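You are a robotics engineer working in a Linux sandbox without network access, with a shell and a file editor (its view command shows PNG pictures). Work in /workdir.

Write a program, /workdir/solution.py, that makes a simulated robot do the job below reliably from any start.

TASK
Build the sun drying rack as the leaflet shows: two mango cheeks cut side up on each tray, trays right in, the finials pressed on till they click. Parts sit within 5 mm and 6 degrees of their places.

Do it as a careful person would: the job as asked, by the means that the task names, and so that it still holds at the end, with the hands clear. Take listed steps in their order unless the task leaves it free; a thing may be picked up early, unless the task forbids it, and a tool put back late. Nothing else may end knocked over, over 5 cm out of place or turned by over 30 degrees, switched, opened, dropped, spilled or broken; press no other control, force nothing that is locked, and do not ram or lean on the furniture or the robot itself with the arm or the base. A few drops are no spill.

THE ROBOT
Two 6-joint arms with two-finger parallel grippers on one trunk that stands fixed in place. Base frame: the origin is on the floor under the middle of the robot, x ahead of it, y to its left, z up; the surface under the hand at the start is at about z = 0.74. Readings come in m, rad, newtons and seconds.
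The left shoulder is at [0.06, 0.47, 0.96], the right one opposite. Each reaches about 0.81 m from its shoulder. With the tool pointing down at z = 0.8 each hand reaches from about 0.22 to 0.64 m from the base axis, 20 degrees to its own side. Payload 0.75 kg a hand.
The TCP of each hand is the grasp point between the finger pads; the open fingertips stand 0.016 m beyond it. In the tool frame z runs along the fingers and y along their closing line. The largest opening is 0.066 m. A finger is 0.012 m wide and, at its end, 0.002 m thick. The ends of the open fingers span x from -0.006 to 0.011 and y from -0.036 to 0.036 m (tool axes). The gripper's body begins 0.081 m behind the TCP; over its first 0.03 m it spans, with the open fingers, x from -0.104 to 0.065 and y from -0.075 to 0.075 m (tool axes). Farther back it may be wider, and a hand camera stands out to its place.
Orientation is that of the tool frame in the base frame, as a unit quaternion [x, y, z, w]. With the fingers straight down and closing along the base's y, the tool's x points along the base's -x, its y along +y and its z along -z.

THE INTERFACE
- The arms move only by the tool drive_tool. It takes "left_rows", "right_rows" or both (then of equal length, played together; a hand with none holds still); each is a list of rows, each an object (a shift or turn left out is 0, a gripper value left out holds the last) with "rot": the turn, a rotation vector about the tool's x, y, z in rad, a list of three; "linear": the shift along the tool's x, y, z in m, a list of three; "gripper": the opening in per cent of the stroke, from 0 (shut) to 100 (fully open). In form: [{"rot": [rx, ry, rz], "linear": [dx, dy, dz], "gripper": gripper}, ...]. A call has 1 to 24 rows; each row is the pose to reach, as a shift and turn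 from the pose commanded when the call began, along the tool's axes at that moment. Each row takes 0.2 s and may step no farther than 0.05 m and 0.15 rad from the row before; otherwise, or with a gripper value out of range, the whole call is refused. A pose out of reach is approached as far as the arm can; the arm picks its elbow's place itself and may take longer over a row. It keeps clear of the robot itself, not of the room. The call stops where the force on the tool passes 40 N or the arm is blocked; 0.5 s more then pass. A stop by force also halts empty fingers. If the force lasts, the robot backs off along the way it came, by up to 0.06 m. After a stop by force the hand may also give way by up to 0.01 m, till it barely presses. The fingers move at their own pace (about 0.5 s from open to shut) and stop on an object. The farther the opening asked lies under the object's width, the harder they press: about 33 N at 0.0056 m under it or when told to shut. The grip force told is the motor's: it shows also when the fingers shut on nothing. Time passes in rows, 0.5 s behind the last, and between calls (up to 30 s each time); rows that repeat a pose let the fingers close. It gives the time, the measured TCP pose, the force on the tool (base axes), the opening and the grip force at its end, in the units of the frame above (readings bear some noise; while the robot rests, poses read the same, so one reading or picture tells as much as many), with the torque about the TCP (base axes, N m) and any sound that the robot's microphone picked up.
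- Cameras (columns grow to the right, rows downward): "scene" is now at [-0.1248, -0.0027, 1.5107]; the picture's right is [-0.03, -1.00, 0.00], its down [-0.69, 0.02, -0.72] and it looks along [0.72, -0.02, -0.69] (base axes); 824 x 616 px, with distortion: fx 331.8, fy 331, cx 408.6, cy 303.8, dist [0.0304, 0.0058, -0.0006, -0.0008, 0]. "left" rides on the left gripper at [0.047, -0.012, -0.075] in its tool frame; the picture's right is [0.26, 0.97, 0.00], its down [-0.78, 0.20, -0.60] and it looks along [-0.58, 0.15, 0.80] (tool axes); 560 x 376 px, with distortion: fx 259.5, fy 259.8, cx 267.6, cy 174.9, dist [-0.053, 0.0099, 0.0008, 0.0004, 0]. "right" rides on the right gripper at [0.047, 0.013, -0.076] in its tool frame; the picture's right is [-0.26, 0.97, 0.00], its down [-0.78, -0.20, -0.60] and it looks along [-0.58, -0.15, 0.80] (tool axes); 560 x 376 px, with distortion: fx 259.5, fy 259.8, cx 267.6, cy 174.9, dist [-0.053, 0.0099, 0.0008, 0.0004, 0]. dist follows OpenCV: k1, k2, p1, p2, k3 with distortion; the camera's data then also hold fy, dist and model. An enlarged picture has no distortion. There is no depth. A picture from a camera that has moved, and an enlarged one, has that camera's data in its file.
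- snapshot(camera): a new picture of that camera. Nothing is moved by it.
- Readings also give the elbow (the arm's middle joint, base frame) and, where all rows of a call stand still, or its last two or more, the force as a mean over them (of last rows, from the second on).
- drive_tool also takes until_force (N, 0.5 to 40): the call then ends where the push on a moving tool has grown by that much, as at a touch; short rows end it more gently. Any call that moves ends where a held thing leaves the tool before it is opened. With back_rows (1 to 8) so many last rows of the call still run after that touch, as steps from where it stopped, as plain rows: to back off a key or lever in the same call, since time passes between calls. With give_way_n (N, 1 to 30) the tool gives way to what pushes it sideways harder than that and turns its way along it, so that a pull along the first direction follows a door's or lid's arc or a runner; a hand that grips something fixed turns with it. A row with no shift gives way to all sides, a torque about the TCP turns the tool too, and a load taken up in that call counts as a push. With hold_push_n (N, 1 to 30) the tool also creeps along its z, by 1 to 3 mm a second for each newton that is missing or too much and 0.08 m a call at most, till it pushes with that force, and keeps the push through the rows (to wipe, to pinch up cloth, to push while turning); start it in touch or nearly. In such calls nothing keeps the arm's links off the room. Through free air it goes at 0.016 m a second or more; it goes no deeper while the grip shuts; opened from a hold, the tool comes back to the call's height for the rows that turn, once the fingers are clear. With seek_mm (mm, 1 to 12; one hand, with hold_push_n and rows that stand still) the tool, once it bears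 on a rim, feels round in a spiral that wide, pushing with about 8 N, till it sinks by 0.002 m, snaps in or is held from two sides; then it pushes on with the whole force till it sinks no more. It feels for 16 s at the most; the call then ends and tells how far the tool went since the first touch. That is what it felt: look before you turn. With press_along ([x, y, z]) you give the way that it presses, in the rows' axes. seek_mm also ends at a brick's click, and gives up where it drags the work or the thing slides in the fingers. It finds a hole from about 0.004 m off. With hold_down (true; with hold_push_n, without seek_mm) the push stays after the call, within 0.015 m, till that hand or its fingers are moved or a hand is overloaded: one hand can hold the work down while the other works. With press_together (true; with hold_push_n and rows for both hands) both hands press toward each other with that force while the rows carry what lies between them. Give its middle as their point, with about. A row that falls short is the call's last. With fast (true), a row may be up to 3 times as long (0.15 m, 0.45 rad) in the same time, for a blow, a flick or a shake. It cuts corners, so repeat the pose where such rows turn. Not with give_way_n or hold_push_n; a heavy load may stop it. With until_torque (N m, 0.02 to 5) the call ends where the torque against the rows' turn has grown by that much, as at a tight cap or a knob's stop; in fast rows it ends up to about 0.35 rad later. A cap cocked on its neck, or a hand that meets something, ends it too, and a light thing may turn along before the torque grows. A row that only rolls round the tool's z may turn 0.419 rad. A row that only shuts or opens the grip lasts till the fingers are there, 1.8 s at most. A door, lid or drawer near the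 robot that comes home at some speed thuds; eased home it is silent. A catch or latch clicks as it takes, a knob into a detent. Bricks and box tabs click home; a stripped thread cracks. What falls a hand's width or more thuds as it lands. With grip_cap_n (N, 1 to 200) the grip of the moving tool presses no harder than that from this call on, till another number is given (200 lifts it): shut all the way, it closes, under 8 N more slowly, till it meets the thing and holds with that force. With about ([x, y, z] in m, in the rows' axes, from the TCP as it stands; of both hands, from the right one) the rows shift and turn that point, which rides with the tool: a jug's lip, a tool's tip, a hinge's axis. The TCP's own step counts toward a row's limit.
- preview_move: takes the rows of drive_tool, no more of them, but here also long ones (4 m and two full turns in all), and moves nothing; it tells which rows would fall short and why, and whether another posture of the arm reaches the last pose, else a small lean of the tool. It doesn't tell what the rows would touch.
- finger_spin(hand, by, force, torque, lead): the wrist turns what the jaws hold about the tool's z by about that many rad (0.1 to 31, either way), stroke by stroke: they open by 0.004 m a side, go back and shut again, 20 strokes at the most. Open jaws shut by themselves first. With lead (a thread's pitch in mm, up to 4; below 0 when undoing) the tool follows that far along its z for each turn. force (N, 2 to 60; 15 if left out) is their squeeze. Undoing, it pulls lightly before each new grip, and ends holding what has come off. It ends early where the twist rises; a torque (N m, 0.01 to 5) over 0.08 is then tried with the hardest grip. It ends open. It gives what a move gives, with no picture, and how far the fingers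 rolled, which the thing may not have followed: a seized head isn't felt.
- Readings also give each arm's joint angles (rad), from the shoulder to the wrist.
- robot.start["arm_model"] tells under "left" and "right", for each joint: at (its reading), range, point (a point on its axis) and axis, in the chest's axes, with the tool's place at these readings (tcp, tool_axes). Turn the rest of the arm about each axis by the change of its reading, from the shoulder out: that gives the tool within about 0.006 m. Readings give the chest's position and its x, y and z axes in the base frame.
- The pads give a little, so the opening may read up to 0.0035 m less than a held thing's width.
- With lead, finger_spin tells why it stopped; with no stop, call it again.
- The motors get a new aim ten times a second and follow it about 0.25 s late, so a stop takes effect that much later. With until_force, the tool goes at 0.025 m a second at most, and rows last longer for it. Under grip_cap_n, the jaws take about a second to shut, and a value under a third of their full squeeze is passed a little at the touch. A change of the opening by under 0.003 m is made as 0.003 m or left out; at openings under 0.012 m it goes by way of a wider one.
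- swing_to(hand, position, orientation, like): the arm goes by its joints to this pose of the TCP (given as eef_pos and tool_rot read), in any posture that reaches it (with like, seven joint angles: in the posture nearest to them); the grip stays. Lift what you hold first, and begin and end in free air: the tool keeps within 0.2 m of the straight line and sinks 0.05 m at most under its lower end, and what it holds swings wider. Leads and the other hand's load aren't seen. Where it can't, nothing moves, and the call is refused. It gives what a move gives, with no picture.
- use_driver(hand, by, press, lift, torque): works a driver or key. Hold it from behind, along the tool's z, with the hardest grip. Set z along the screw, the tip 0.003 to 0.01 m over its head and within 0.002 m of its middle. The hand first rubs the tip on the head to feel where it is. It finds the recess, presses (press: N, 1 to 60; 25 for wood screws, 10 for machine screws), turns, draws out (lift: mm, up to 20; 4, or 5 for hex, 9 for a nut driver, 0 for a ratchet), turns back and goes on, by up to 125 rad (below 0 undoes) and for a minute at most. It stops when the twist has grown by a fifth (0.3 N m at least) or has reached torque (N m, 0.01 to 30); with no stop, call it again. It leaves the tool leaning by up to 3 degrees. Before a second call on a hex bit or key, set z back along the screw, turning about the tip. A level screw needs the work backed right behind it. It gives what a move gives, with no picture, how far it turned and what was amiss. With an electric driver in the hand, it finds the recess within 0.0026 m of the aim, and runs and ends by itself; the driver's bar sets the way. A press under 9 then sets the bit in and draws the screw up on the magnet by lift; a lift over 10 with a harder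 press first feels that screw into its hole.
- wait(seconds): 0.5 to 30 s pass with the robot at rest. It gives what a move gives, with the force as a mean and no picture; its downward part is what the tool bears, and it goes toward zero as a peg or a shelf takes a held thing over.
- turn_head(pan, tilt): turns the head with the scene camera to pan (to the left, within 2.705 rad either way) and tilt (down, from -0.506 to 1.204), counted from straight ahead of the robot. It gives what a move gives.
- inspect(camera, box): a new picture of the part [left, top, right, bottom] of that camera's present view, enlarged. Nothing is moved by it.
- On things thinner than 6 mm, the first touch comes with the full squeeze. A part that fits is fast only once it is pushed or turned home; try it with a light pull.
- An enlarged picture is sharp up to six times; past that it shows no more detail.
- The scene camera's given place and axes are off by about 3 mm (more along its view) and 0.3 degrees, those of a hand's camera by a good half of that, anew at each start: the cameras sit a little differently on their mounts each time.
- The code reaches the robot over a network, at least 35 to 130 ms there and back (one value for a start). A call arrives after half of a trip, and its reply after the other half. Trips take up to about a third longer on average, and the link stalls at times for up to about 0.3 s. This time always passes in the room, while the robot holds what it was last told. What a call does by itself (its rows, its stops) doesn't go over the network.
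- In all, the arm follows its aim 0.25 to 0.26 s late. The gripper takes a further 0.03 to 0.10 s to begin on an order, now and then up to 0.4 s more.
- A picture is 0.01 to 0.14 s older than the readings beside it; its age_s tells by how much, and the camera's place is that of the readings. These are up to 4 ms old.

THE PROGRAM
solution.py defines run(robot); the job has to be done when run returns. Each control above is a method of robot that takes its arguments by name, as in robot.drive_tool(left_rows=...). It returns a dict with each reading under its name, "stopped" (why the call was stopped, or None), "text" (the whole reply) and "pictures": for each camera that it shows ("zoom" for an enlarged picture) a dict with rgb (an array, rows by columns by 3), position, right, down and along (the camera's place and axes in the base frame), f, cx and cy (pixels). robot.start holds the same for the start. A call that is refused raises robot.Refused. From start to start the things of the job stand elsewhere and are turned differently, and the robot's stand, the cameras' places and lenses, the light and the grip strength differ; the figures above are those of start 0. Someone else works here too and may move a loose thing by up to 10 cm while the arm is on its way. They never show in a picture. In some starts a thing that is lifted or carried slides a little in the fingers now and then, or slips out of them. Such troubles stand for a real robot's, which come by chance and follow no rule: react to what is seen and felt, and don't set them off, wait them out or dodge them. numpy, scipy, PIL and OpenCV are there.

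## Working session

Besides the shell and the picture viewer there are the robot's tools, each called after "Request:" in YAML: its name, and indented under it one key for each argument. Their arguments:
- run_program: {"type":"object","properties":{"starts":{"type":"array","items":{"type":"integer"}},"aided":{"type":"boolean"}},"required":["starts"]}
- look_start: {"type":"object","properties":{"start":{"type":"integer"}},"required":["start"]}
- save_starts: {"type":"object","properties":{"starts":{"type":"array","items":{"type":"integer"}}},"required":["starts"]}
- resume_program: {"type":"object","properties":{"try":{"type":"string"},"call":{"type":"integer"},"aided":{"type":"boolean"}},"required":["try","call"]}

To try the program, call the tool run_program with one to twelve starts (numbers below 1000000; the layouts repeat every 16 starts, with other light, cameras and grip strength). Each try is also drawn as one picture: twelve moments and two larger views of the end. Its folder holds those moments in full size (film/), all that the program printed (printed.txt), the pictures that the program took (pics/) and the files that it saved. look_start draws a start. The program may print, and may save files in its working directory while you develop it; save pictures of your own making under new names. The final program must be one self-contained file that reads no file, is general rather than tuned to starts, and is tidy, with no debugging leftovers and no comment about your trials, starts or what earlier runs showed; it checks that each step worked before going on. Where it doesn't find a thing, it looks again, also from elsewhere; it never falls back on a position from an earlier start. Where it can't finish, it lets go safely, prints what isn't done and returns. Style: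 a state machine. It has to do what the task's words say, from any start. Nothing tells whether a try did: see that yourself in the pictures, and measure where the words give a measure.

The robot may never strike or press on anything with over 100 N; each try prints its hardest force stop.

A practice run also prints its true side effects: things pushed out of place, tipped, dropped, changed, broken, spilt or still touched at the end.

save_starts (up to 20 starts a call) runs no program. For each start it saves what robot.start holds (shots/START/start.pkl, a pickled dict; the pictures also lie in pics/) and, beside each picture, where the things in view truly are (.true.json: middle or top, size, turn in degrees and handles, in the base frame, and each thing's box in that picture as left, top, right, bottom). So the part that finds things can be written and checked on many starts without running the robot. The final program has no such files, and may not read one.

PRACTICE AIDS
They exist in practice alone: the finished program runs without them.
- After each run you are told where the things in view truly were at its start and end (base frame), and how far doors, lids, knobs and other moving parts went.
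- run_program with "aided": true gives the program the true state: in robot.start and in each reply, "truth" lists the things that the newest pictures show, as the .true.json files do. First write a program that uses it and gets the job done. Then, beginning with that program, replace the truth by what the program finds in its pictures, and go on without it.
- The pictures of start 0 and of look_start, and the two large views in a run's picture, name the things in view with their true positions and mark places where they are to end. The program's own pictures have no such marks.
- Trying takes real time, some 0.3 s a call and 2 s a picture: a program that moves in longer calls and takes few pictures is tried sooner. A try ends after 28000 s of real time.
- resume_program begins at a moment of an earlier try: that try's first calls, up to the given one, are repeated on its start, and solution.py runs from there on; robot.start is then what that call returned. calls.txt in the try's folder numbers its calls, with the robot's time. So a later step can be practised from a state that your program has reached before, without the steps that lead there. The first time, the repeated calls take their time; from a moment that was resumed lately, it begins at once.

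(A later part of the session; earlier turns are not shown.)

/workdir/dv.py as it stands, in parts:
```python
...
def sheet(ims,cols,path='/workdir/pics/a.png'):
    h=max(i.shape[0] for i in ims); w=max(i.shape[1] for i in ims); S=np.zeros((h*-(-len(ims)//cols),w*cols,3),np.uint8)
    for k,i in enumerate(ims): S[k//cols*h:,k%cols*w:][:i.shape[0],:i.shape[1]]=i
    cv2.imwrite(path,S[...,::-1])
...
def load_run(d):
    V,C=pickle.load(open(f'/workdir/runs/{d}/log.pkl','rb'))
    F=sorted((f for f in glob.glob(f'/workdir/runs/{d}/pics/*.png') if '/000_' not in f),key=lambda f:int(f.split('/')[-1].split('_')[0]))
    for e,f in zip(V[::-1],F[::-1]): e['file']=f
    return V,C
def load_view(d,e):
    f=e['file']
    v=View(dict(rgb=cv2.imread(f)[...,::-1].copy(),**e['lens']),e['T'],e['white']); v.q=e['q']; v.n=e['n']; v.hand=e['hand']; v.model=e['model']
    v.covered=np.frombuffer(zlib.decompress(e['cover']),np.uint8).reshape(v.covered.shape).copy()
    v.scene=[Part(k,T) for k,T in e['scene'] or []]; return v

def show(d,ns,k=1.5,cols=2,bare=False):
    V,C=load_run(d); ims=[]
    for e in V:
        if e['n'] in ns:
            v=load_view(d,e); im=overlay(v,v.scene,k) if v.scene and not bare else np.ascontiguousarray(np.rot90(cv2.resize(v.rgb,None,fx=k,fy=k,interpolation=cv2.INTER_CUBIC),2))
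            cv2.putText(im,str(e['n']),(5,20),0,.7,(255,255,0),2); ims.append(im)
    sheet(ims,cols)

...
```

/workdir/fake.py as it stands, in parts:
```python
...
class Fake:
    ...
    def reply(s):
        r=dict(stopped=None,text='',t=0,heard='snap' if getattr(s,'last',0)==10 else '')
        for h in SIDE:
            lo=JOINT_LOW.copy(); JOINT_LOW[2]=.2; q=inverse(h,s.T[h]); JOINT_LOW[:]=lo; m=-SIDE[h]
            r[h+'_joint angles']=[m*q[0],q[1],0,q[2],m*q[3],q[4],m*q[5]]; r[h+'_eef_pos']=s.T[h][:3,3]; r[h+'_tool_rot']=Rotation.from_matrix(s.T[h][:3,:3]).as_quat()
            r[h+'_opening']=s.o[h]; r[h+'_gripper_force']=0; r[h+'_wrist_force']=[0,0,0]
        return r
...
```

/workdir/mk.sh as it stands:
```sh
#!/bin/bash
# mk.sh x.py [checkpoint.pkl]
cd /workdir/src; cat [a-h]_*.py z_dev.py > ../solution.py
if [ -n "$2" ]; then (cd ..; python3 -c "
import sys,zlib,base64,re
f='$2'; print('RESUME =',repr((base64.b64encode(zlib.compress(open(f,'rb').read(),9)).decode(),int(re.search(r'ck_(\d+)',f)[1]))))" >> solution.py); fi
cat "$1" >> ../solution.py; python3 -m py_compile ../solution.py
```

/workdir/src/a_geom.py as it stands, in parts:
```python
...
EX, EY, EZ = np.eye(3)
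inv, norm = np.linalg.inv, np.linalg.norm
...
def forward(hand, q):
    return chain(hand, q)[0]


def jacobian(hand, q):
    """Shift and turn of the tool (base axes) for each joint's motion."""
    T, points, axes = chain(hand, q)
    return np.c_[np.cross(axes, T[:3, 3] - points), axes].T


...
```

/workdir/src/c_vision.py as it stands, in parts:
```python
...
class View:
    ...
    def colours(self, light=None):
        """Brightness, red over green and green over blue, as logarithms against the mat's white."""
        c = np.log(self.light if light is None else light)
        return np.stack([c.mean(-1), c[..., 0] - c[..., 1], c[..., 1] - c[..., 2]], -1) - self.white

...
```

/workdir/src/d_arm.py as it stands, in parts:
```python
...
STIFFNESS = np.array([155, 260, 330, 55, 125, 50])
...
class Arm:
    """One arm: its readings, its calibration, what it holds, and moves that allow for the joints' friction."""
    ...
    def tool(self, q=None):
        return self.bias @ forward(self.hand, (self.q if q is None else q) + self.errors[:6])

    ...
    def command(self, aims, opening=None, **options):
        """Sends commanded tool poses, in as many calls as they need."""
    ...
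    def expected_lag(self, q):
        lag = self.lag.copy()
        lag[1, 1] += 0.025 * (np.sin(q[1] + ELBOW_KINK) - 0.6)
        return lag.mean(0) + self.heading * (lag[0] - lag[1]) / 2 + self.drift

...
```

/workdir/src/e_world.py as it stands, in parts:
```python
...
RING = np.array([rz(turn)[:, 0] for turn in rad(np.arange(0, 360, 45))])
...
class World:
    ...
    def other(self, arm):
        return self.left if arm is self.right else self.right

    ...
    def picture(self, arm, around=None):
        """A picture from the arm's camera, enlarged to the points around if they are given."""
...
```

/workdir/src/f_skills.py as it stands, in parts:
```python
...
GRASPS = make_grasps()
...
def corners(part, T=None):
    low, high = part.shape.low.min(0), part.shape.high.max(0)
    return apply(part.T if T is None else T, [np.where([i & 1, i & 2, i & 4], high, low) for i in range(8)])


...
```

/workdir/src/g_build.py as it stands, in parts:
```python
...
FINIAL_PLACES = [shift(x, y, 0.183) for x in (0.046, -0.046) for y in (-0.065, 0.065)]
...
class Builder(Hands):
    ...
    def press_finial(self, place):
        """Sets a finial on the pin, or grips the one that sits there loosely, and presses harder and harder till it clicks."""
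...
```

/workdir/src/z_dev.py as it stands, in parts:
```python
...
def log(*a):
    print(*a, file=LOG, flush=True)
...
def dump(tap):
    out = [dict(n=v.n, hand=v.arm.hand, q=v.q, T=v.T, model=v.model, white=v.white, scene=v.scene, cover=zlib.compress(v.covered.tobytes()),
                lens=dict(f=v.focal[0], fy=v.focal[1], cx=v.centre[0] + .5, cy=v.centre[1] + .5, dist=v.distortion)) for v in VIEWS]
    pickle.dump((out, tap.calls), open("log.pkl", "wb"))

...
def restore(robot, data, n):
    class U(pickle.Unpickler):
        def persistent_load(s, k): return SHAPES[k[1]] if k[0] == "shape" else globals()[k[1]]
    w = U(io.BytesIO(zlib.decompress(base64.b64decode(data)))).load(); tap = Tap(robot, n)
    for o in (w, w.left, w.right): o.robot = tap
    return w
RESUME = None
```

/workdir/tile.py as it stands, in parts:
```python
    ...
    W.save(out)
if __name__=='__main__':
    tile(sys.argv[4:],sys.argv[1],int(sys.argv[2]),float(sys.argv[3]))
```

```bash
cd /workdir && grep -v -E "fits|stops so far|align|measure|at grasp|closed" runs/022_start5/log.txt | cut -c1-200 | head -90; grep "  rack" runs/022_start5/log.txt | tail -2 | sed 's/\[[-0-9. ]*|[-0-9. ]*\]//2g'
```

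```text
== checkpoint 715 press_finial t 939.3 0
pick finial right grasp [-5.8 -3.4 23.0 | -35.2 131.2 14.6]
  recheck 717 finial 30 0.93 [-0.6 -0.5 -0.0 | 0.0 -0.0 0.0]
== checkpoint 726 finial t 955.3 19
  entered [0.7 -0.2 -8.8 | 0.0 -0.2 -0.1] [4.2, 2.8, 7.5]
  pressed 15 False [0.8 0.4 -0.2 | 0.3 -0.3 -0.0] [-9.0, -3.7, 5.8]
   # 743 973.0 ['heard: snap']
  pressed 23 True [0.3 -0.4 -3.9 | -0.1 -0.3 0.2] [-5.9, -1.8, 5.2]
  confirm 747 finial 61 0.76 [-0.6 0.8 1.2 | -0.2 -0.1 0.0]
== checkpoint 747 press_finial t 976.2 63
pick finial left grasp [-8.1 -2.2 22.1 | -16.5 125.1 8.4]
  recheck 749 finial 31 0.9 [0.0 0.0 -0.0 | -0.0 0.0 0.0]
  lowered [-0.0 1.4 0.5 | 0.1 0.0 0.3] [4.2, -1.5, 3.3]
  recheck 766 finial 31 0.87 [0.4 -0.5 -0.0 | 0.0 0.0 -0.0]
  put [0.4 0.8 -0.0 | -0.1 0.1 0.3]
pick finial left grasp [-7.3 7.3 20.3 | 44.4 107.2 -28.8]
  recheck 768 finial 24 0.91 [-0.4 0.2 -0.0 | 0.0 0.0 -0.0]
== checkpoint 776 finial t 1025.5 114
  entered [0.2 0.3 -7.6 | -0.3 -1.6 0.2] [-4.2, 3.1, 2.6]
  pressed 15 False [-0.4 0.8 -0.2 | -0.4 -1.2 0.2] [-3.7, 2.2, 1.4]
  pressed 23 False [0.5 1.1 2.3 | -0.1 -1.4 0.4] [-12.5, 6.5, 0.2]
  pressed 30 False [-0.0 0.0 0.5 | -0.3 -1.4 0.1] [0.7, -0.6, 1.8]
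  confirm 802 finial 56 0.84 [-1.7 0.5 2.7 | -2.8 1.9 0.0]
TROUBLE 802 the finial did not click
== checkpoint 802 recover t 1025.5 169
== checkpoint 803 check_rack t 1025.5 170
  rack 813 [-0.3 0.7 -0.0 | 0.0 -0.0 -0.1] [('ladder', 411, 0.84, '[-1.3 65.9 10.4 | 0.3 -0.1 0.3]'), ('ladder', 408, 0.85, '[-1.4 -64.7 10.8 | 0.4 0.0 180.0]'), ('roof', 497, 0.87, '[-0.7 0.6 174.6 |
== checkpoint 813 press_finial t 1072.9 187
pick finial left grasp [-7.3 7.3 20.3 | 44.4 107.2 -28.8]
  recheck 815 finial 24 0.87 [-1.2 0.5 -0.0 | 0.0 -0.0 -0.0]
  pressed 15 False [-1.2 1.3 -0.1 | -3.0 2.3 -0.3] [-13.2, 7.4, 2.8]
  pressed 23 False [-1.2 1.1 -0.4 | -2.9 2.1 -0.3] [-4.8, 3.3, 6.4]
  pressed 30 False [-1.0 1.8 -0.7 | -2.8 1.7 -0.4] [-0.4, 0.0, 3.9]
  confirm 827 finial 41 0.88 [-1.1 -0.1 2.4 | 0.7 -0.6 0.0]
TROUBLE 827 the finial did not click
== checkpoint 827 recover t 1072.9 232
== checkpoint 827 check_rack t 1072.9 232
  rack 837 [-0.3 0.9 0.0 | 0.0 -0.0 -0.1] [('ladder', 409, 0.85, '[-1.1 65.9 10.4 | 0.2 -0.1 0.3]'), ('ladder', 412, 0.85, '[-1.2 -65.1 10.8 | 0.4 0.2 179.9]'), ('roof', 499, 0.82, '[-0.7 0.6 174.6 | 
== checkpoint 837 press_finial t 1115.6 249
pick finial left grasp [-7.3 7.3 20.3 | 44.4 107.2 -28.8]
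  recheck 839 finial 24 0.96 [4.1 -2.5 -0.0 | 0.0 0.0 -0.2]
   # 845 1132.6 ['heard: snap']
  pressed 15 True [4.8 -2.4 0.7 | 0.2 -0.4 -0.1] [-11.6, 6.9, 2.9]
  confirm 849 finial 40 0.9 [-1.3 1.4 1.2 | 1.9 0.1 -0.0]
== checkpoint 849 press_finial t 1115.6 279
pick finial right grasp [-4.1 -4.1 23.5 | -54.3 131.0 19.7]
  recheck 852 finial 24 1.0 [-0.1 0.0 -0.0 | 0.0 0.0 -0.0]
== checkpoint 861 finial t 1157.3 303
  entered [-0.7 -0.0 -5.0 | 0.3 -0.2 -0.1] [3.7, 1.5, 5.0]
   # 878 1175.1 ['heard: snap']
  pressed 15 True [-2.2 -1.6 1.1 | 0.4 -0.1 -0.1] [5.9, 2.1, -2.7]
  confirm 882 finial 55 0.86 [-0.1 0.1 1.5 | 0.0 0.0 0.0]
== checkpoint 882 press_finial t 1178.7 340
pick finial left grasp [-5.8 3.4 23.0 | 35.2 131.2 -14.6]
  recheck 884 finial 31 0.84 [1.3 0.8 -0.0 | -0.0 0.0 -0.0]
== checkpoint 893 finial t 1198.8 362
  entered [-0.2 -0.5 -7.8 | 0.4 0.6 -0.1] [3.5, -2.0, 4.1]
  pressed 15 False [-0.1 -0.7 1.7 | 0.4 0.3 -0.3] [-8.2, 9.7, 3.3]
  pressed 23 False [-0.1 -0.6 -0.2 | 0.3 0.3 -0.3] [6.7, -7.4, 8.5]
  pressed 30 False [-0.5 0.1 0.2 | 0.6 0.4 -0.2] [-8.3, 10.6, 0.4]
  confirm 910 finial 62 0.91 [-0.9 -0.5 2.6 | 0.1 -0.1 -0.0]
TROUBLE 910 the finial did not click
== checkpoint 910 recover t 1198.8 414
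== checkpoint 911 check_rack t 1198.8 415
  rack 921 [-0.6 0.9 0.0 | 0.0 -0.0 -0.5] [('ladder', 359, 0.86, '[-1.0 66.0 10.4 | 0.2 -0.1 0.8]'), ('ladder', 352, 0.84, '[-0.8 -65.2 10.8 | -0.4 -0.2 -179.6]'), ('roof', 471, 0.83, '[-0.7 0.6 174.6
TROUBLE 921 a finial is no longer in the rack
== checkpoint 921 recover t 1238.6 433
== checkpoint 921 search t 1238.6 433
  guess finial [669.4 4.4 933.3 | 0.3 1.3 1.3] 64 [0.82]
== checkpoint 931 press_finial t 1261.7 452
pick finial right grasp [-4.8 -4.8 23.0 | -52.4 126.5 21.7]
  recheck 933 finial 24 0.97 [0.5 0.5 -0.0 | -0.0 0.0 -0.1]
  pressed 15 False [0.7 2.6 1.4 | 0.0 -0.1 -0.7] [-8.8, -7.0, -0.1]
   # 939 1276.3 ['heard: snap']
  pressed 23 True [0.4 1.4 -5.0 | -0.1 -0.1 -0.8] [-3.8, -2.8, 0.2]
  confirm 943 finial 24 0.99 [-0.2 0.5 1.2 | -0.1 0.0 -0.0]
== checkpoint 943 check_rack t 1279.4 483
  rack 953 [-0.6 1.2 0.0 | 0.0 -0.0 -0.7] [('ladder', 356, 0.83, '[-0.7 66.1 10.4 | 0.1 -0.1 0.8]'), ('ladder', 352, 0.84, '[-0.7 -65.4 10.8 | -0.4 -0.2 -179.5]'), ('roof', 474, 0.85, '[-0.7 0.6 174.6
  rack 921 [-0.6 0.9 0.0 | 0.0 -0.0 -0.5] [('ladder', 359, 0.86, ''), ('ladder', 352, 0.84, ''), ('roof', 471, 0.83, ''), ('tray', 210, 0.93, ''), ('tray', 204, 0.97, ''), ('finial', 119, 0.51, ''), ('finial', 120, 0.82, ''), ('finial', 106, 0.25, ''), ('finial', 102, 0.54, ''), ('tray', 228, 0.91, '')]
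  rack 953 [-0.6 1.2 0.0 | 0.0 -0.0 -0.7] [('ladder', 356, 0.83, ''), ('ladder', 352, 0.84, ''), ('roof', 474, 0.85, ''), ('tray', 208, 0.91, ''), ('tray', 202, 0.97, ''), ('finial', 119, 0.43, ''), ('finial', 119, 0.38, ''), ('finial', 102, 0.49, ''), ('tray', 227, 0.94, ''), ('finial', 109, 0.79, '')]
```

View /workdir/runs/022_start5/film.png

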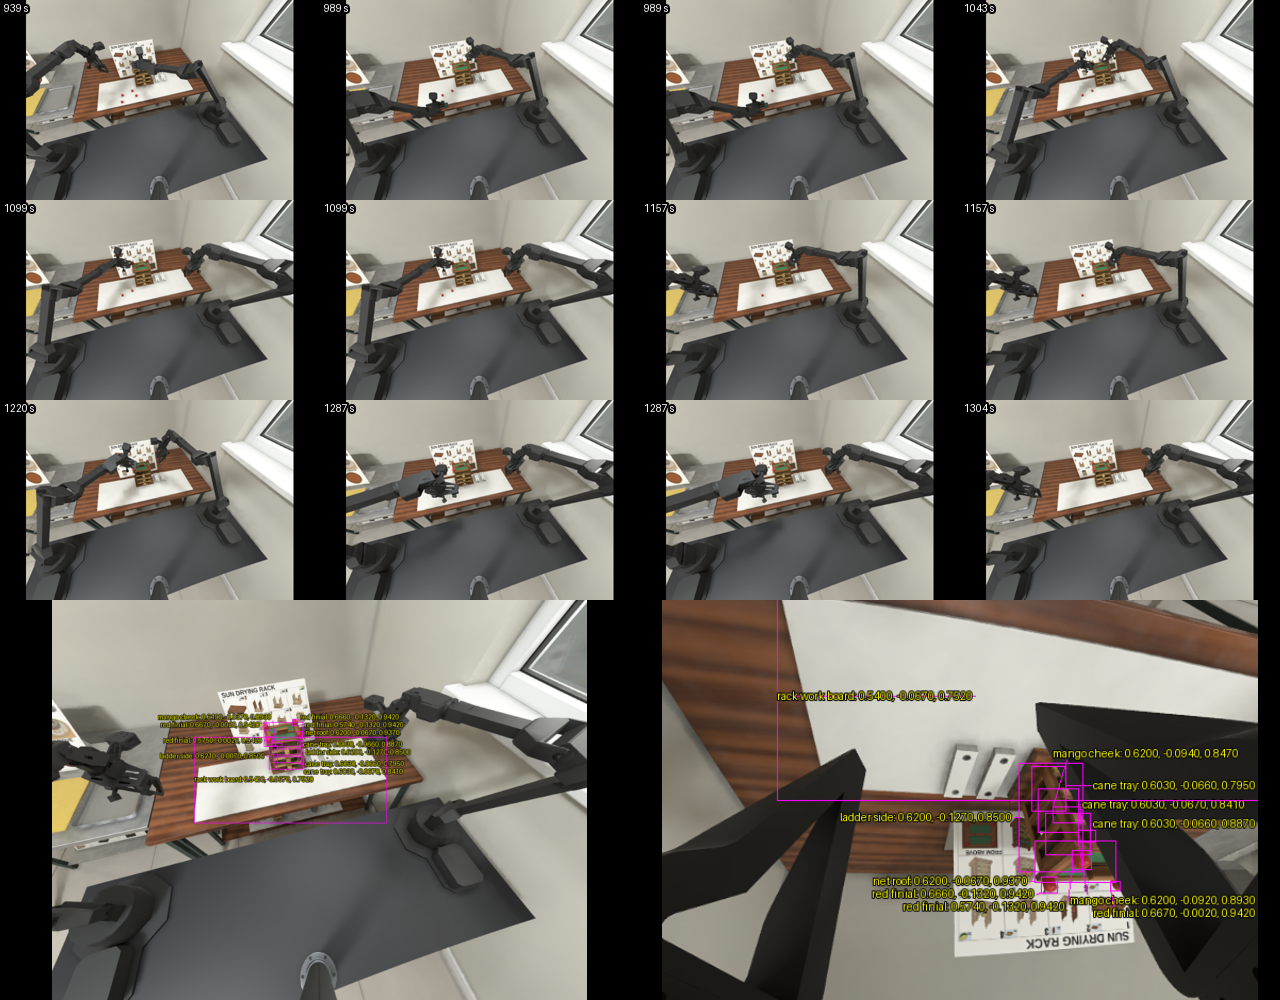

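```bash
cd /workdir; cat > src/x7.py <<'E'
def press(self, point, force):
    w = W[0]
    q = self.goal - self.expected_lag(self.goal)
    yields = jacobian(self.hand, self.q).T @ np.r_[-EZ, np.cross(point - self.tool()[:3, 3], -EZ)] / STIFFNESS
    T0, f0, q0 = self.tool(), self.reply[self.hand + "_wrist_force"], self.q
    self.command([forward(self.hand, q + share * force * yields) for share in (0.2, 0.4, 0.6, 0.8, 1, 1, 1)])
    qa = q + force * yields
    tau = (qa - self.q) * STIFFNESS
    log("  peak", force, self.hand, "f0", f0, "f", self.reply[self.hand + "_wrist_force"], self.reply[self.hand + "_torque"], "moved", ((self.tool()[:3, 3] - T0[:3, 3]) * 1e3).round(1), "tau", tau.round(2), "want", (force * yields * STIFFNESS).round(2), self.opening, self.robot.n)
    w.picture(w.other(self), corners(self.held) + 0.01 * RING); w.picture(self)
    self.command([forward(self.hand, q + share * force * yields) for share in (0.6, 0.3, 0)])
Arm.press = press
W = []
def run(robot):
    w = restore(robot, *RESUME); tap = w.robot; W.append(w)
    for k, v in dict(trouble=None, lost=[], clicked=set(), rack_in_doubt=False, rack_checked=False).items(): vars(w).setdefault(k, v)
    for a in (w.left, w.right): vars(a).setdefault("snapped", False); vars(a).setdefault("grasp", GRASPS["finial"][0])
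    for place in FINIAL_PLACES:
        try: w.press_finial(place)
        except Trouble as e: log("TROUBLE", e)
    dump(tap)
E
./mk.sh x7.py runs/020_start5/ck_0715_press_finial.pkl
```

```text
(no output)
```

Request:
resume_program:
  try: "runs/020_start5"
  call: 715

```text
start 5: the program ran to its end; ended at 1141 s after 179 calls; force stops 1, the hardest at 40 N; side effects: none; picture: runs/023_start5/film.png
truly, at the start (base frame, m): ladder side middle [0.625, -0.207, 0.842], turned -90.0 degrees; ladder side middle [0.625, -0.272, 0.842], turned -90.0 degrees; cane tray middle [0.623, 0.118, 0.757], turned -90.0 degrees; mango cheek middle [0.391, -0.181, 0.759], turned 55.0 degrees; mango cheek middle [0.497, -0.232, 0.759], turned -5.0 degrees; cane tray middle [0.623, 0.283, 0.757], turned -90.0 degrees; mango cheek middle [0.422, -0.337, 0.759], turned 5.0 degrees; mango cheek middle [0.497, -0.337, 0.759], turned 0.0 degrees; cane tray middle [0.461, 0.283, 0.757], turned -90.0 degrees; mango cheek middle [0.411, -0.435, 0.759], turned -25.0 degrees; mango cheek middle [0.497, -0.442, 0.759], turned 5.0 degrees; net roof middle [0.662, -0.411, 0.763], turned -157.0 degrees; red finial middle [0.411, 0.166, 0.758], turned -117.0 degrees; red finial middle [0.485, 0.158, 0.758], turned -90.0 degrees; red finial middle [0.447, -0.009, 0.758], turned -87.0 degrees; red finial middle [0.514, 0.065, 0.758], turned -87.0 degrees
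truly, at the end (base frame, m): ladder side middle [0.621, -0.007, 0.85], turned -90.0 degrees; ladder side middle [0.62, -0.126, 0.851], turned 90.0 degrees; cane tray middle [0.603, -0.066, 0.795], turned -90.0 degrees; cane tray middle [0.603, -0.066, 0.887], turned -90.0 degrees; cane tray middle [0.603, -0.067, 0.841], turned -90.0 degrees; mango cheek middle [0.619, -0.038, 0.893], turned -90.0 degrees; mango cheek middle [0.62, -0.092, 0.893], turned 90.0 degrees; net roof middle [0.62, -0.066, 0.937], turned -90.0 degrees; red finial middle [0.667, -0.002, 0.943], turned -138.0 degrees; red finial middle [0.574, -0.002, 0.943], turned -102.0 degrees; red finial middle [0.666, -0.131, 0.942], turned -101.0 degrees; red finial middle [0.574, -0.13, 0.942], turned -89.0 degrees; rack plinth middle [0.62, -0.067, 0.76], turned -90.0 degrees; rack work board middle [0.54, -0.067, 0.752], turned -90.0 degrees; sun drying rack leaflet middle [0.845, -0.035, 0.873], turned -86.0 degrees
```

```bash
cd /workdir && grep -E "peak|pick|heard|TROUBLE|confirm|entered" runs/023_start5/log.txt | cut -c1-260
```

```text
pick finial right grasp [-5.8 -3.4 23.0 | -35.2 131.2 14.6]
  entered [0.7 1.0 -8.8 | 0.3 -0.5 -0.2] [5.9, 2.6, 6.2]
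   # 737 966.8 ['heard: snap']
  peak 15 right f0 [-3.7, -1.5, 6.1] f [3.4, 1.0, 19.2] [0.17, -0.33, 0.02] moved [-0.2 -1.  -5.4] tau [ 0.4  13.67  6.35  0.03  2.23  0.17] want [ 0.   10.48  6.67 -0.13  2.19 -0.01] 0.0187 737
  confirm 744 finial 61 0.81 [-0.4 1.3 1.5 | -0.3 -0.1 0.0]
pick finial left grasp [-8.1 -2.2 22.1 | -16.5 125.1 8.4]
pick finial left grasp [-7.3 7.3 20.3 | 44.4 107.2 -28.8]
  entered [0.1 0.1 -6.2 | 0.1 -0.1 0.1] [-11.9, 6.8, 1.3]
  peak 15 left f0 [3.9, -1.6, 2.5] f [10.4, -2.9, 15.6] [0.0, 0.03, -0.08] moved [ 0.3  2.3 -6.5] tau [-0.59 10.43 11.06  0.68  0.93 -0.08] want [ 0.   11.56  7.29  0.41  2.55  0.  ] 0.0191 802
  peak 23 left f0 [3.3, -1.6, 2.1] f [5.0, -2.1, 23.2] [-0.27, -0.2, 0.07] moved [ 0.4  1.2 -0.1] tau [-0.58 16.89 14.29  0.73  2.62  0.17] want [ 0.   17.7  11.15  0.62  3.87  0.01] 0.0191 806
  peak 30 left f0 [-15.3, 8.6, 1.1] f [-0.6, 0.8, 28.0] [-0.28, -0.01, -0.05] moved [ 0.3  1.4 -0.9] tau [-0.66 22.36 18.68  0.3   2.51  0.67] want [ 0.   23.08 14.54  0.85  5.01  0.01] 0.0191 810
  confirm 817 finial 54 0.82 [-1.0 -0.1 2.6 | 1.3 1.3 -0.0]
TROUBLE the finial did not click
pick finial right grasp [-4.8 -4.8 23.0 | -52.4 126.5 21.7]
  entered [-0.8 0.1 -4.3 | 0.0 -0.1 -0.3] [2.4, 0.6, 3.9]
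   # 842 1089.1 ['heard: snap']
  peak 15 right f0 [2.6, 0.8, 3.6] f [-1.3, -1.0, 16.3] [0.15, -0.37, -0.05] moved [-0.6 -0.8 -3.6] tau [ 0.32 11.73  4.18 -0.15  2.26 -0.02] want [ 0.    9.23  6.33 -0.5   1.89  0.  ] 0.0187 842
  confirm 849 finial 55 0.77 [0.1 0.1 1.5 | 0.0 -0.0 -0.0]
pick finial left grasp [-5.8 3.4 23.0 | 35.2 131.2 -14.6]
  entered [0.3 -1.5 -2.7 | 0.5 0.4 -0.2] [2.6, -4.4, 3.3]
  entered [0.4 -0.7 -8.9 | 0.0 0.1 0.1] [4.2, -4.3, 5.1]
  peak 15 left f0 [1.6, -3.1, 6.0] f [6.6, -5.5, 19.0] [-0.2, 0.0, 0.0] moved [ 0.   1.  -3.6] tau [-0.28 12.26  9.97 -0.75  1.21  0.07] want [ 0.   10.47  6.53 -1.14  1.72 -0.  ] 0.0187 882
  peak 23 left f0 [1.2, 0.0, 7.0] f [9.6, -11.0, 28.4] [-0.14, -0.07, 0.08] moved [ 0.2  2.2 -0.9] tau [-0.72 18.58 11.93 -1.1   1.84  0.11] want [ 0.   16.05 10.   -1.77  2.6  -0.01] 0.0187 886
  confirm 894 finial 62 0.77 [-1.0 -0.5 2.7 | 0.2 -0.1 0.0]
TROUBLE the finial did not click
```

```bash
cd /workdir && python3 -c "
from dv import *
show('023_start5',[738,803,811,816,843,883,887,893],k=.85,cols=4,bare=True)
"; grep -E "^   #" runs/023_start5/log.txt | cut -c1-150 | head -6
```

```text
   # 737 966.8 ['heard: snap']
   # 842 1089.1 ['heard: snap']
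   # 890 1138.4 ['stops so far: 1, the hardest at 40 N', 'stopped in row 7 (left hand): the force on the tool passed its limit at 40 N (the readings a
   # 891 1139.4 ['stops so far: 1, the hardest at 40 N']
   # 892 1141.1 ['stops so far: 1, the hardest at 40 N']
```

View /workdir/pics/a.png

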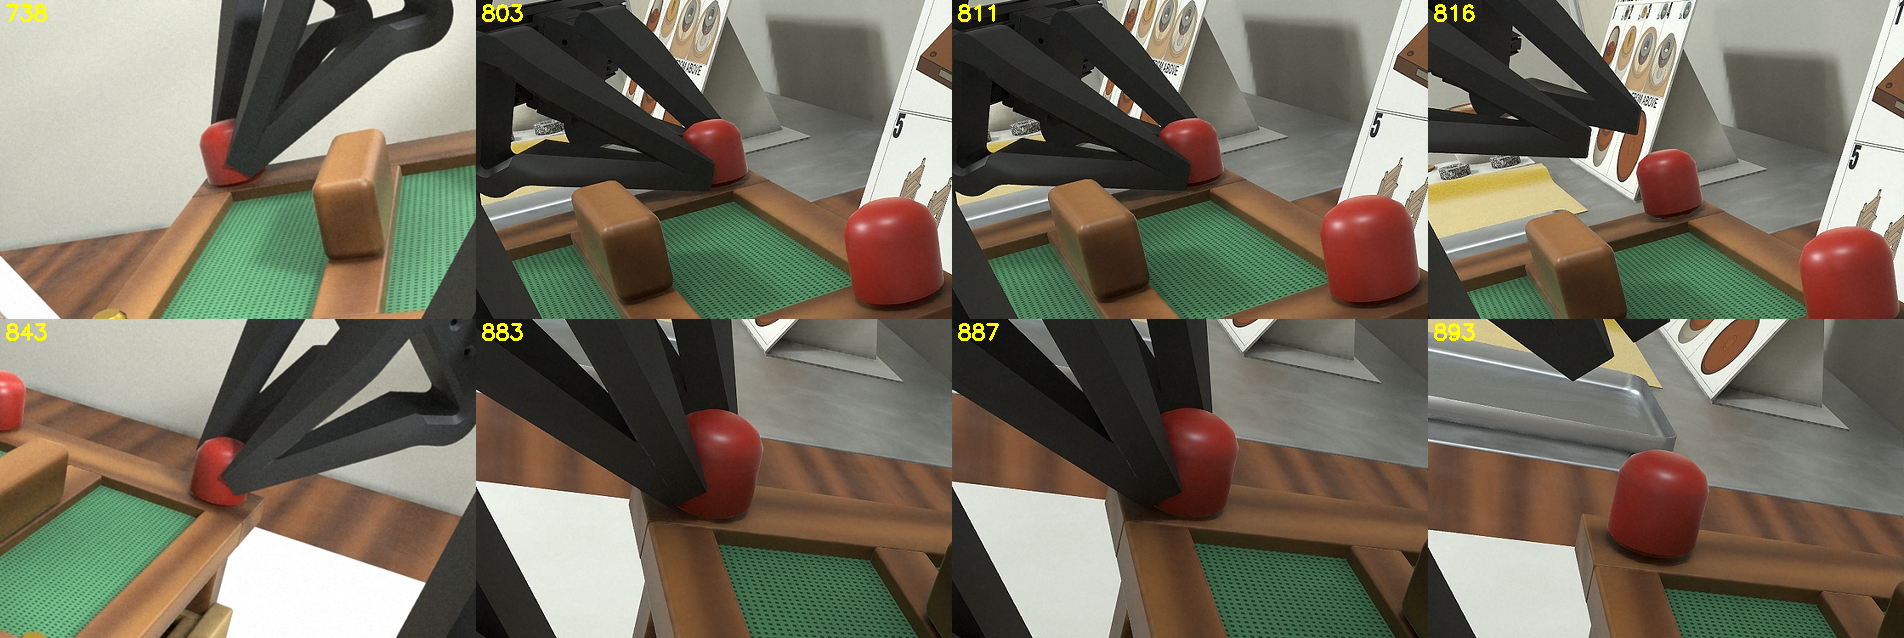

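```bash
cd /workdir && python3 - <<'E'
from dv import *
d='023_start5'; V,C=load_run(d); V={e['n']:e for e in V}
ims=[]
for n in (843,883,887,811,844,884,888,812):
    v=load_view(d,V[n]); c=v.colours(); red=((c[...,1]>.42)&(c[...,2]<.17)).astype(np.uint8)
    k,lab,st,cen=cv2.connectedComponentsWithStats(red); big=[i for i in range(1,k) if st[i,4]>500]
    i=min(big,key=lambda i:norm(cen[i]-[280,175])); x,y=cen[i]; s=np.sqrt(st[i,4])*1.25
    M=np.array([[-230/s,0,230+230*x/s],[0,-230/s,200+230*y/s]])
    im=cv2.warpAffine(v.rgb,M,(460,440),flags=cv2.INTER_CUBIC); im=((im/255.)**.55*255).astype(np.uint8); cv2.putText(im,str(n),(5,20),0,.7,(255,255,0),2); ims.append(im)
sheet(ims,4)
E
```

```text
(no output)
```

View /workdir/pics/a.png

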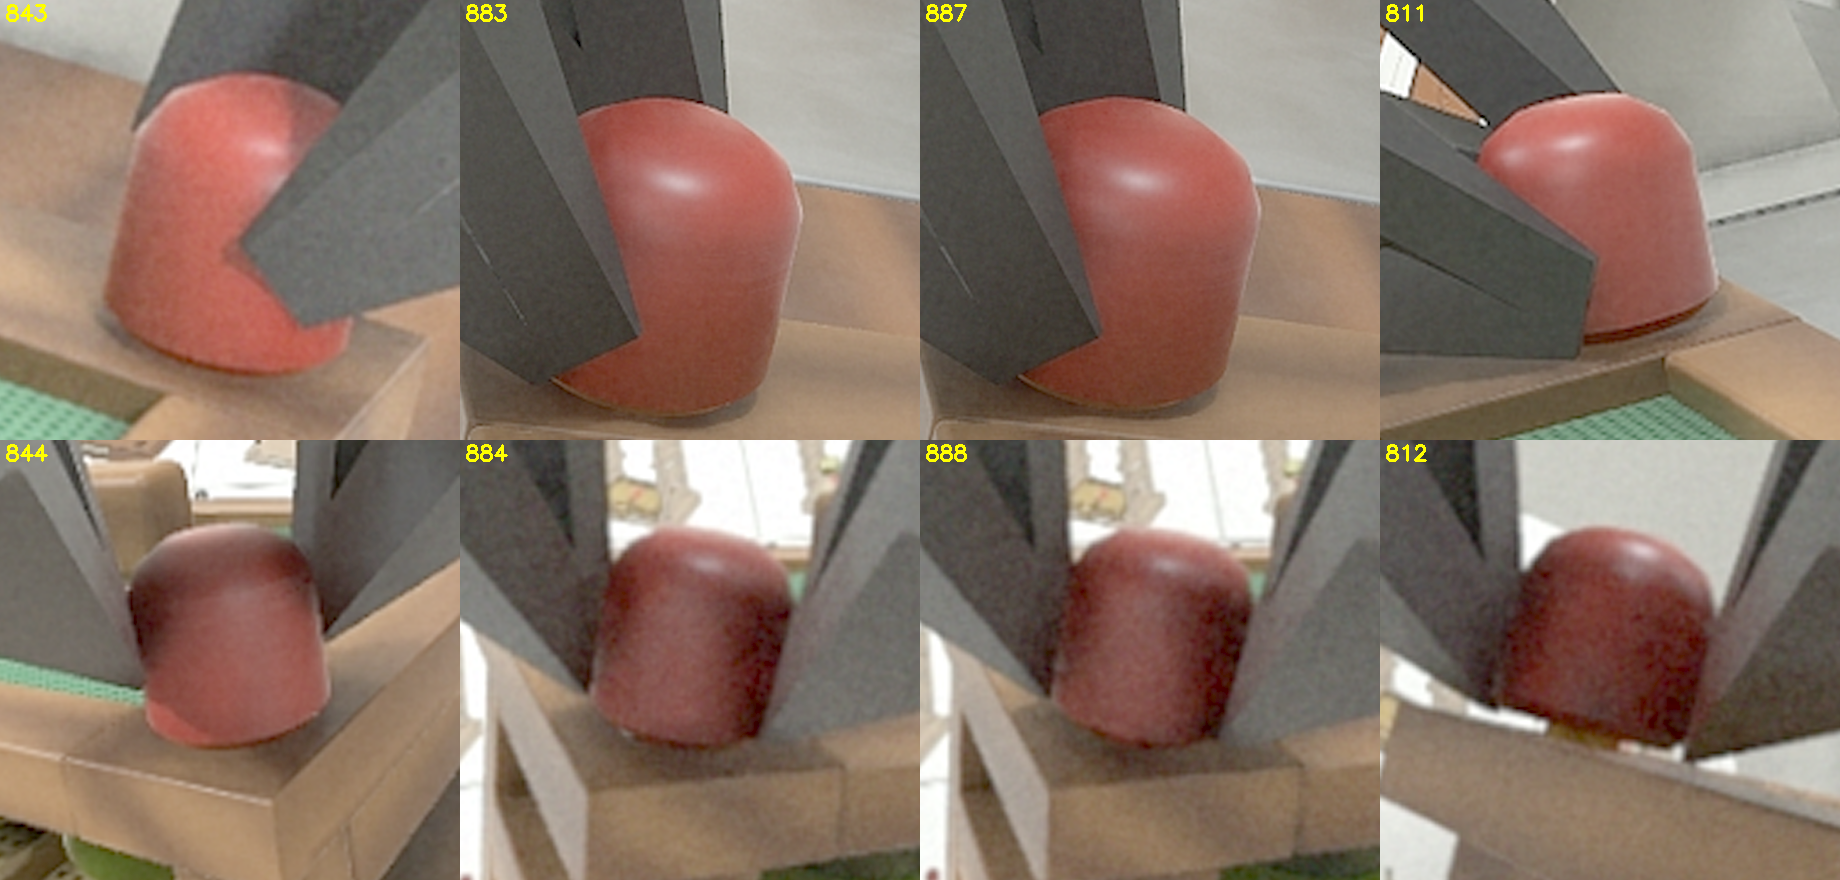

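```bash
cd /workdir && cat > t22.py <<'E'
from dv import *
def crops(d,ns,cols=4,size=330):
    V,C=load_run(d); V={e['n']:e for e in V}; ims=[]
    for n in ns:
        v=load_view(d,V[n]); c=v.colours(); red=((c[...,1]>.42)&(c[...,2]<.17)).astype(np.uint8)
        k,lab,st,cen=cv2.connectedComponentsWithStats(red); big=[i for i in range(1,k) if st[i,4]>300]
        i=min(big,key=lambda i:norm(cen[i]-[280,175])); x,y=cen[i]; s=np.sqrt(st[i,4])*1.25; h=size/2
        M=np.array([[-h/s,0,h+h*x/s],[0,-h/s,h*.9+h*y/s]])
        im=cv2.warpAffine(v.rgb,M,(size,size),flags=cv2.INTER_CUBIC); im=((im/255.)**.55*255).astype(np.uint8); cv2.putText(im,str(n),(5,20),0,.7,(255,255,0),2); ims.append(im)
    sheet(ims,cols)
if __name__=='__main__':
    V,C=load_run('023_start5'); print([(e['n'],e['hand'][0]) for e in V if e['n']>810])
    crops('023_start5',[e['n'] for e in V if 838<e['n']<841 or 877<e['n']<881 or 797<e['n']<801],6,300)
E
python3 t22.py; awk '/pick finial/{n++} n>=4' runs/023_start5/log.txt | grep -E "pick|at grasp|closed|measure|recheck" | cut -c1-140
```

```text
[(811, 'r'), (812, 'l'), (816, 'r'), (817, 'l'), (820, 'r'), (827, 'l'), (828, 'r'), (833, 'l'), (834, 'r'), (836, 'l'), (837, 'r'), (839, 'l'), (840, 'r'), (843, 'l'), (844, 'r'), (848, 'l'), (849, 'r'), (851, 'l'), (861, 'r'), (862, 'l'), (866, 'r'), (867, 'l'), (869, 'r'), (870, 'l'), (876, 'r'), (877, 'l'), (879, 'r'), (880, 'l'), (883, 'r'), (884, 'l'), (887, 'r'), (888, 'l'), (893, 'r'), (894, 'l')]
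pick finial right grasp [-4.8 -4.8 23.0 | -52.4 126.5 21.7]
  recheck 820 finial 24 1.0 [0.1 0.7 -0.0 | -0.0 0.0 -0.0]
  at grasp [-1.1 0.2 0.5 | 0.3 -0.1 0.2]
  closed 0.0187 27.9 [-1.1 0.5 0.8 | -0.0 -0.0 -0.1]
  measure 828 30 0.87 moved [0.7 0.4 0.8 | -0.1 0.3 -0.1] bias [0.7 0.3 0.0 | -0.1 0.1 0.1] base [-0.8 1.3 -0.0 | 0.0 -0.0 -0.5]
  measure 834 33 0.85 moved [-1.6 0.3 -0.2 | 1.1 1.0 0.1] bias [-0.1 -0.7 0.1 | 0.1 -0.0 0.2]
  measure 837 32 0.78 moved [0.1 0.0 -0.4 | 0.1 -0.0 -0.0] bias [-0.5 -0.8 -0.2 | 0.1 -0.1 0.2]
  measure 840 33 0.88 moved [-0.0 0.2 -0.0 | -0.0 0.1 0.0] bias [-0.4 -1.0 -0.2 | 0.0 -0.0 0.2]
pick finial left grasp [-5.8 3.4 23.0 | 35.2 131.2 -14.6]
  recheck 851 finial 31 0.9 [1.0 1.2 -0.0 | -0.0 0.0 -0.1]
  at grasp [0.5 -0.3 0.3 | 0.1 0.3 0.1]
  closed 0.0187 28.4 [0.2 -0.3 0.4 | 0.1 0.2 0.0]
  measure 862 29 0.82 moved [0.9 -0.3 1.8 | -7.5 3.5 0.6] bias [1.1 -1.2 0.7 | 0.1 0.2 0.2] base [-0.9 0.5 -0.0 | 0.0 -0.0 -0.5]
  measure 867 31 0.77 moved [-0.5 0.1 0.1 | 0.0 0.1 -0.0] bias [0.5 -1.3 1.5 | -0.0 0.0 0.3]
  measure 870 32 0.9 moved [-0.8 -0.0 0.2 | 0.7 0.9 -0.0] bias [0.2 -1.4 1.9 | 0.1 0.0 0.3]
  measure 877 31 0.79 moved [0.5 -0.2 -0.4 | -0.1 -0.2 -0.0] bias [0.3 -0.8 1.4 | 0.1 0.1 0.3]
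  measure 880 32 0.66 moved [-0.2 -0.1 0.2 | -0.0 -0.0 -0.0] bias [-0.3 -1.1 2.4 | 0.1 0.0 0.2]
   # 890 1138.4 ['stops so far: 1, the hardest at 40 N', 'stopped in row 7 (left hand): the force on the tool passed its limit at 40 N (the 
```

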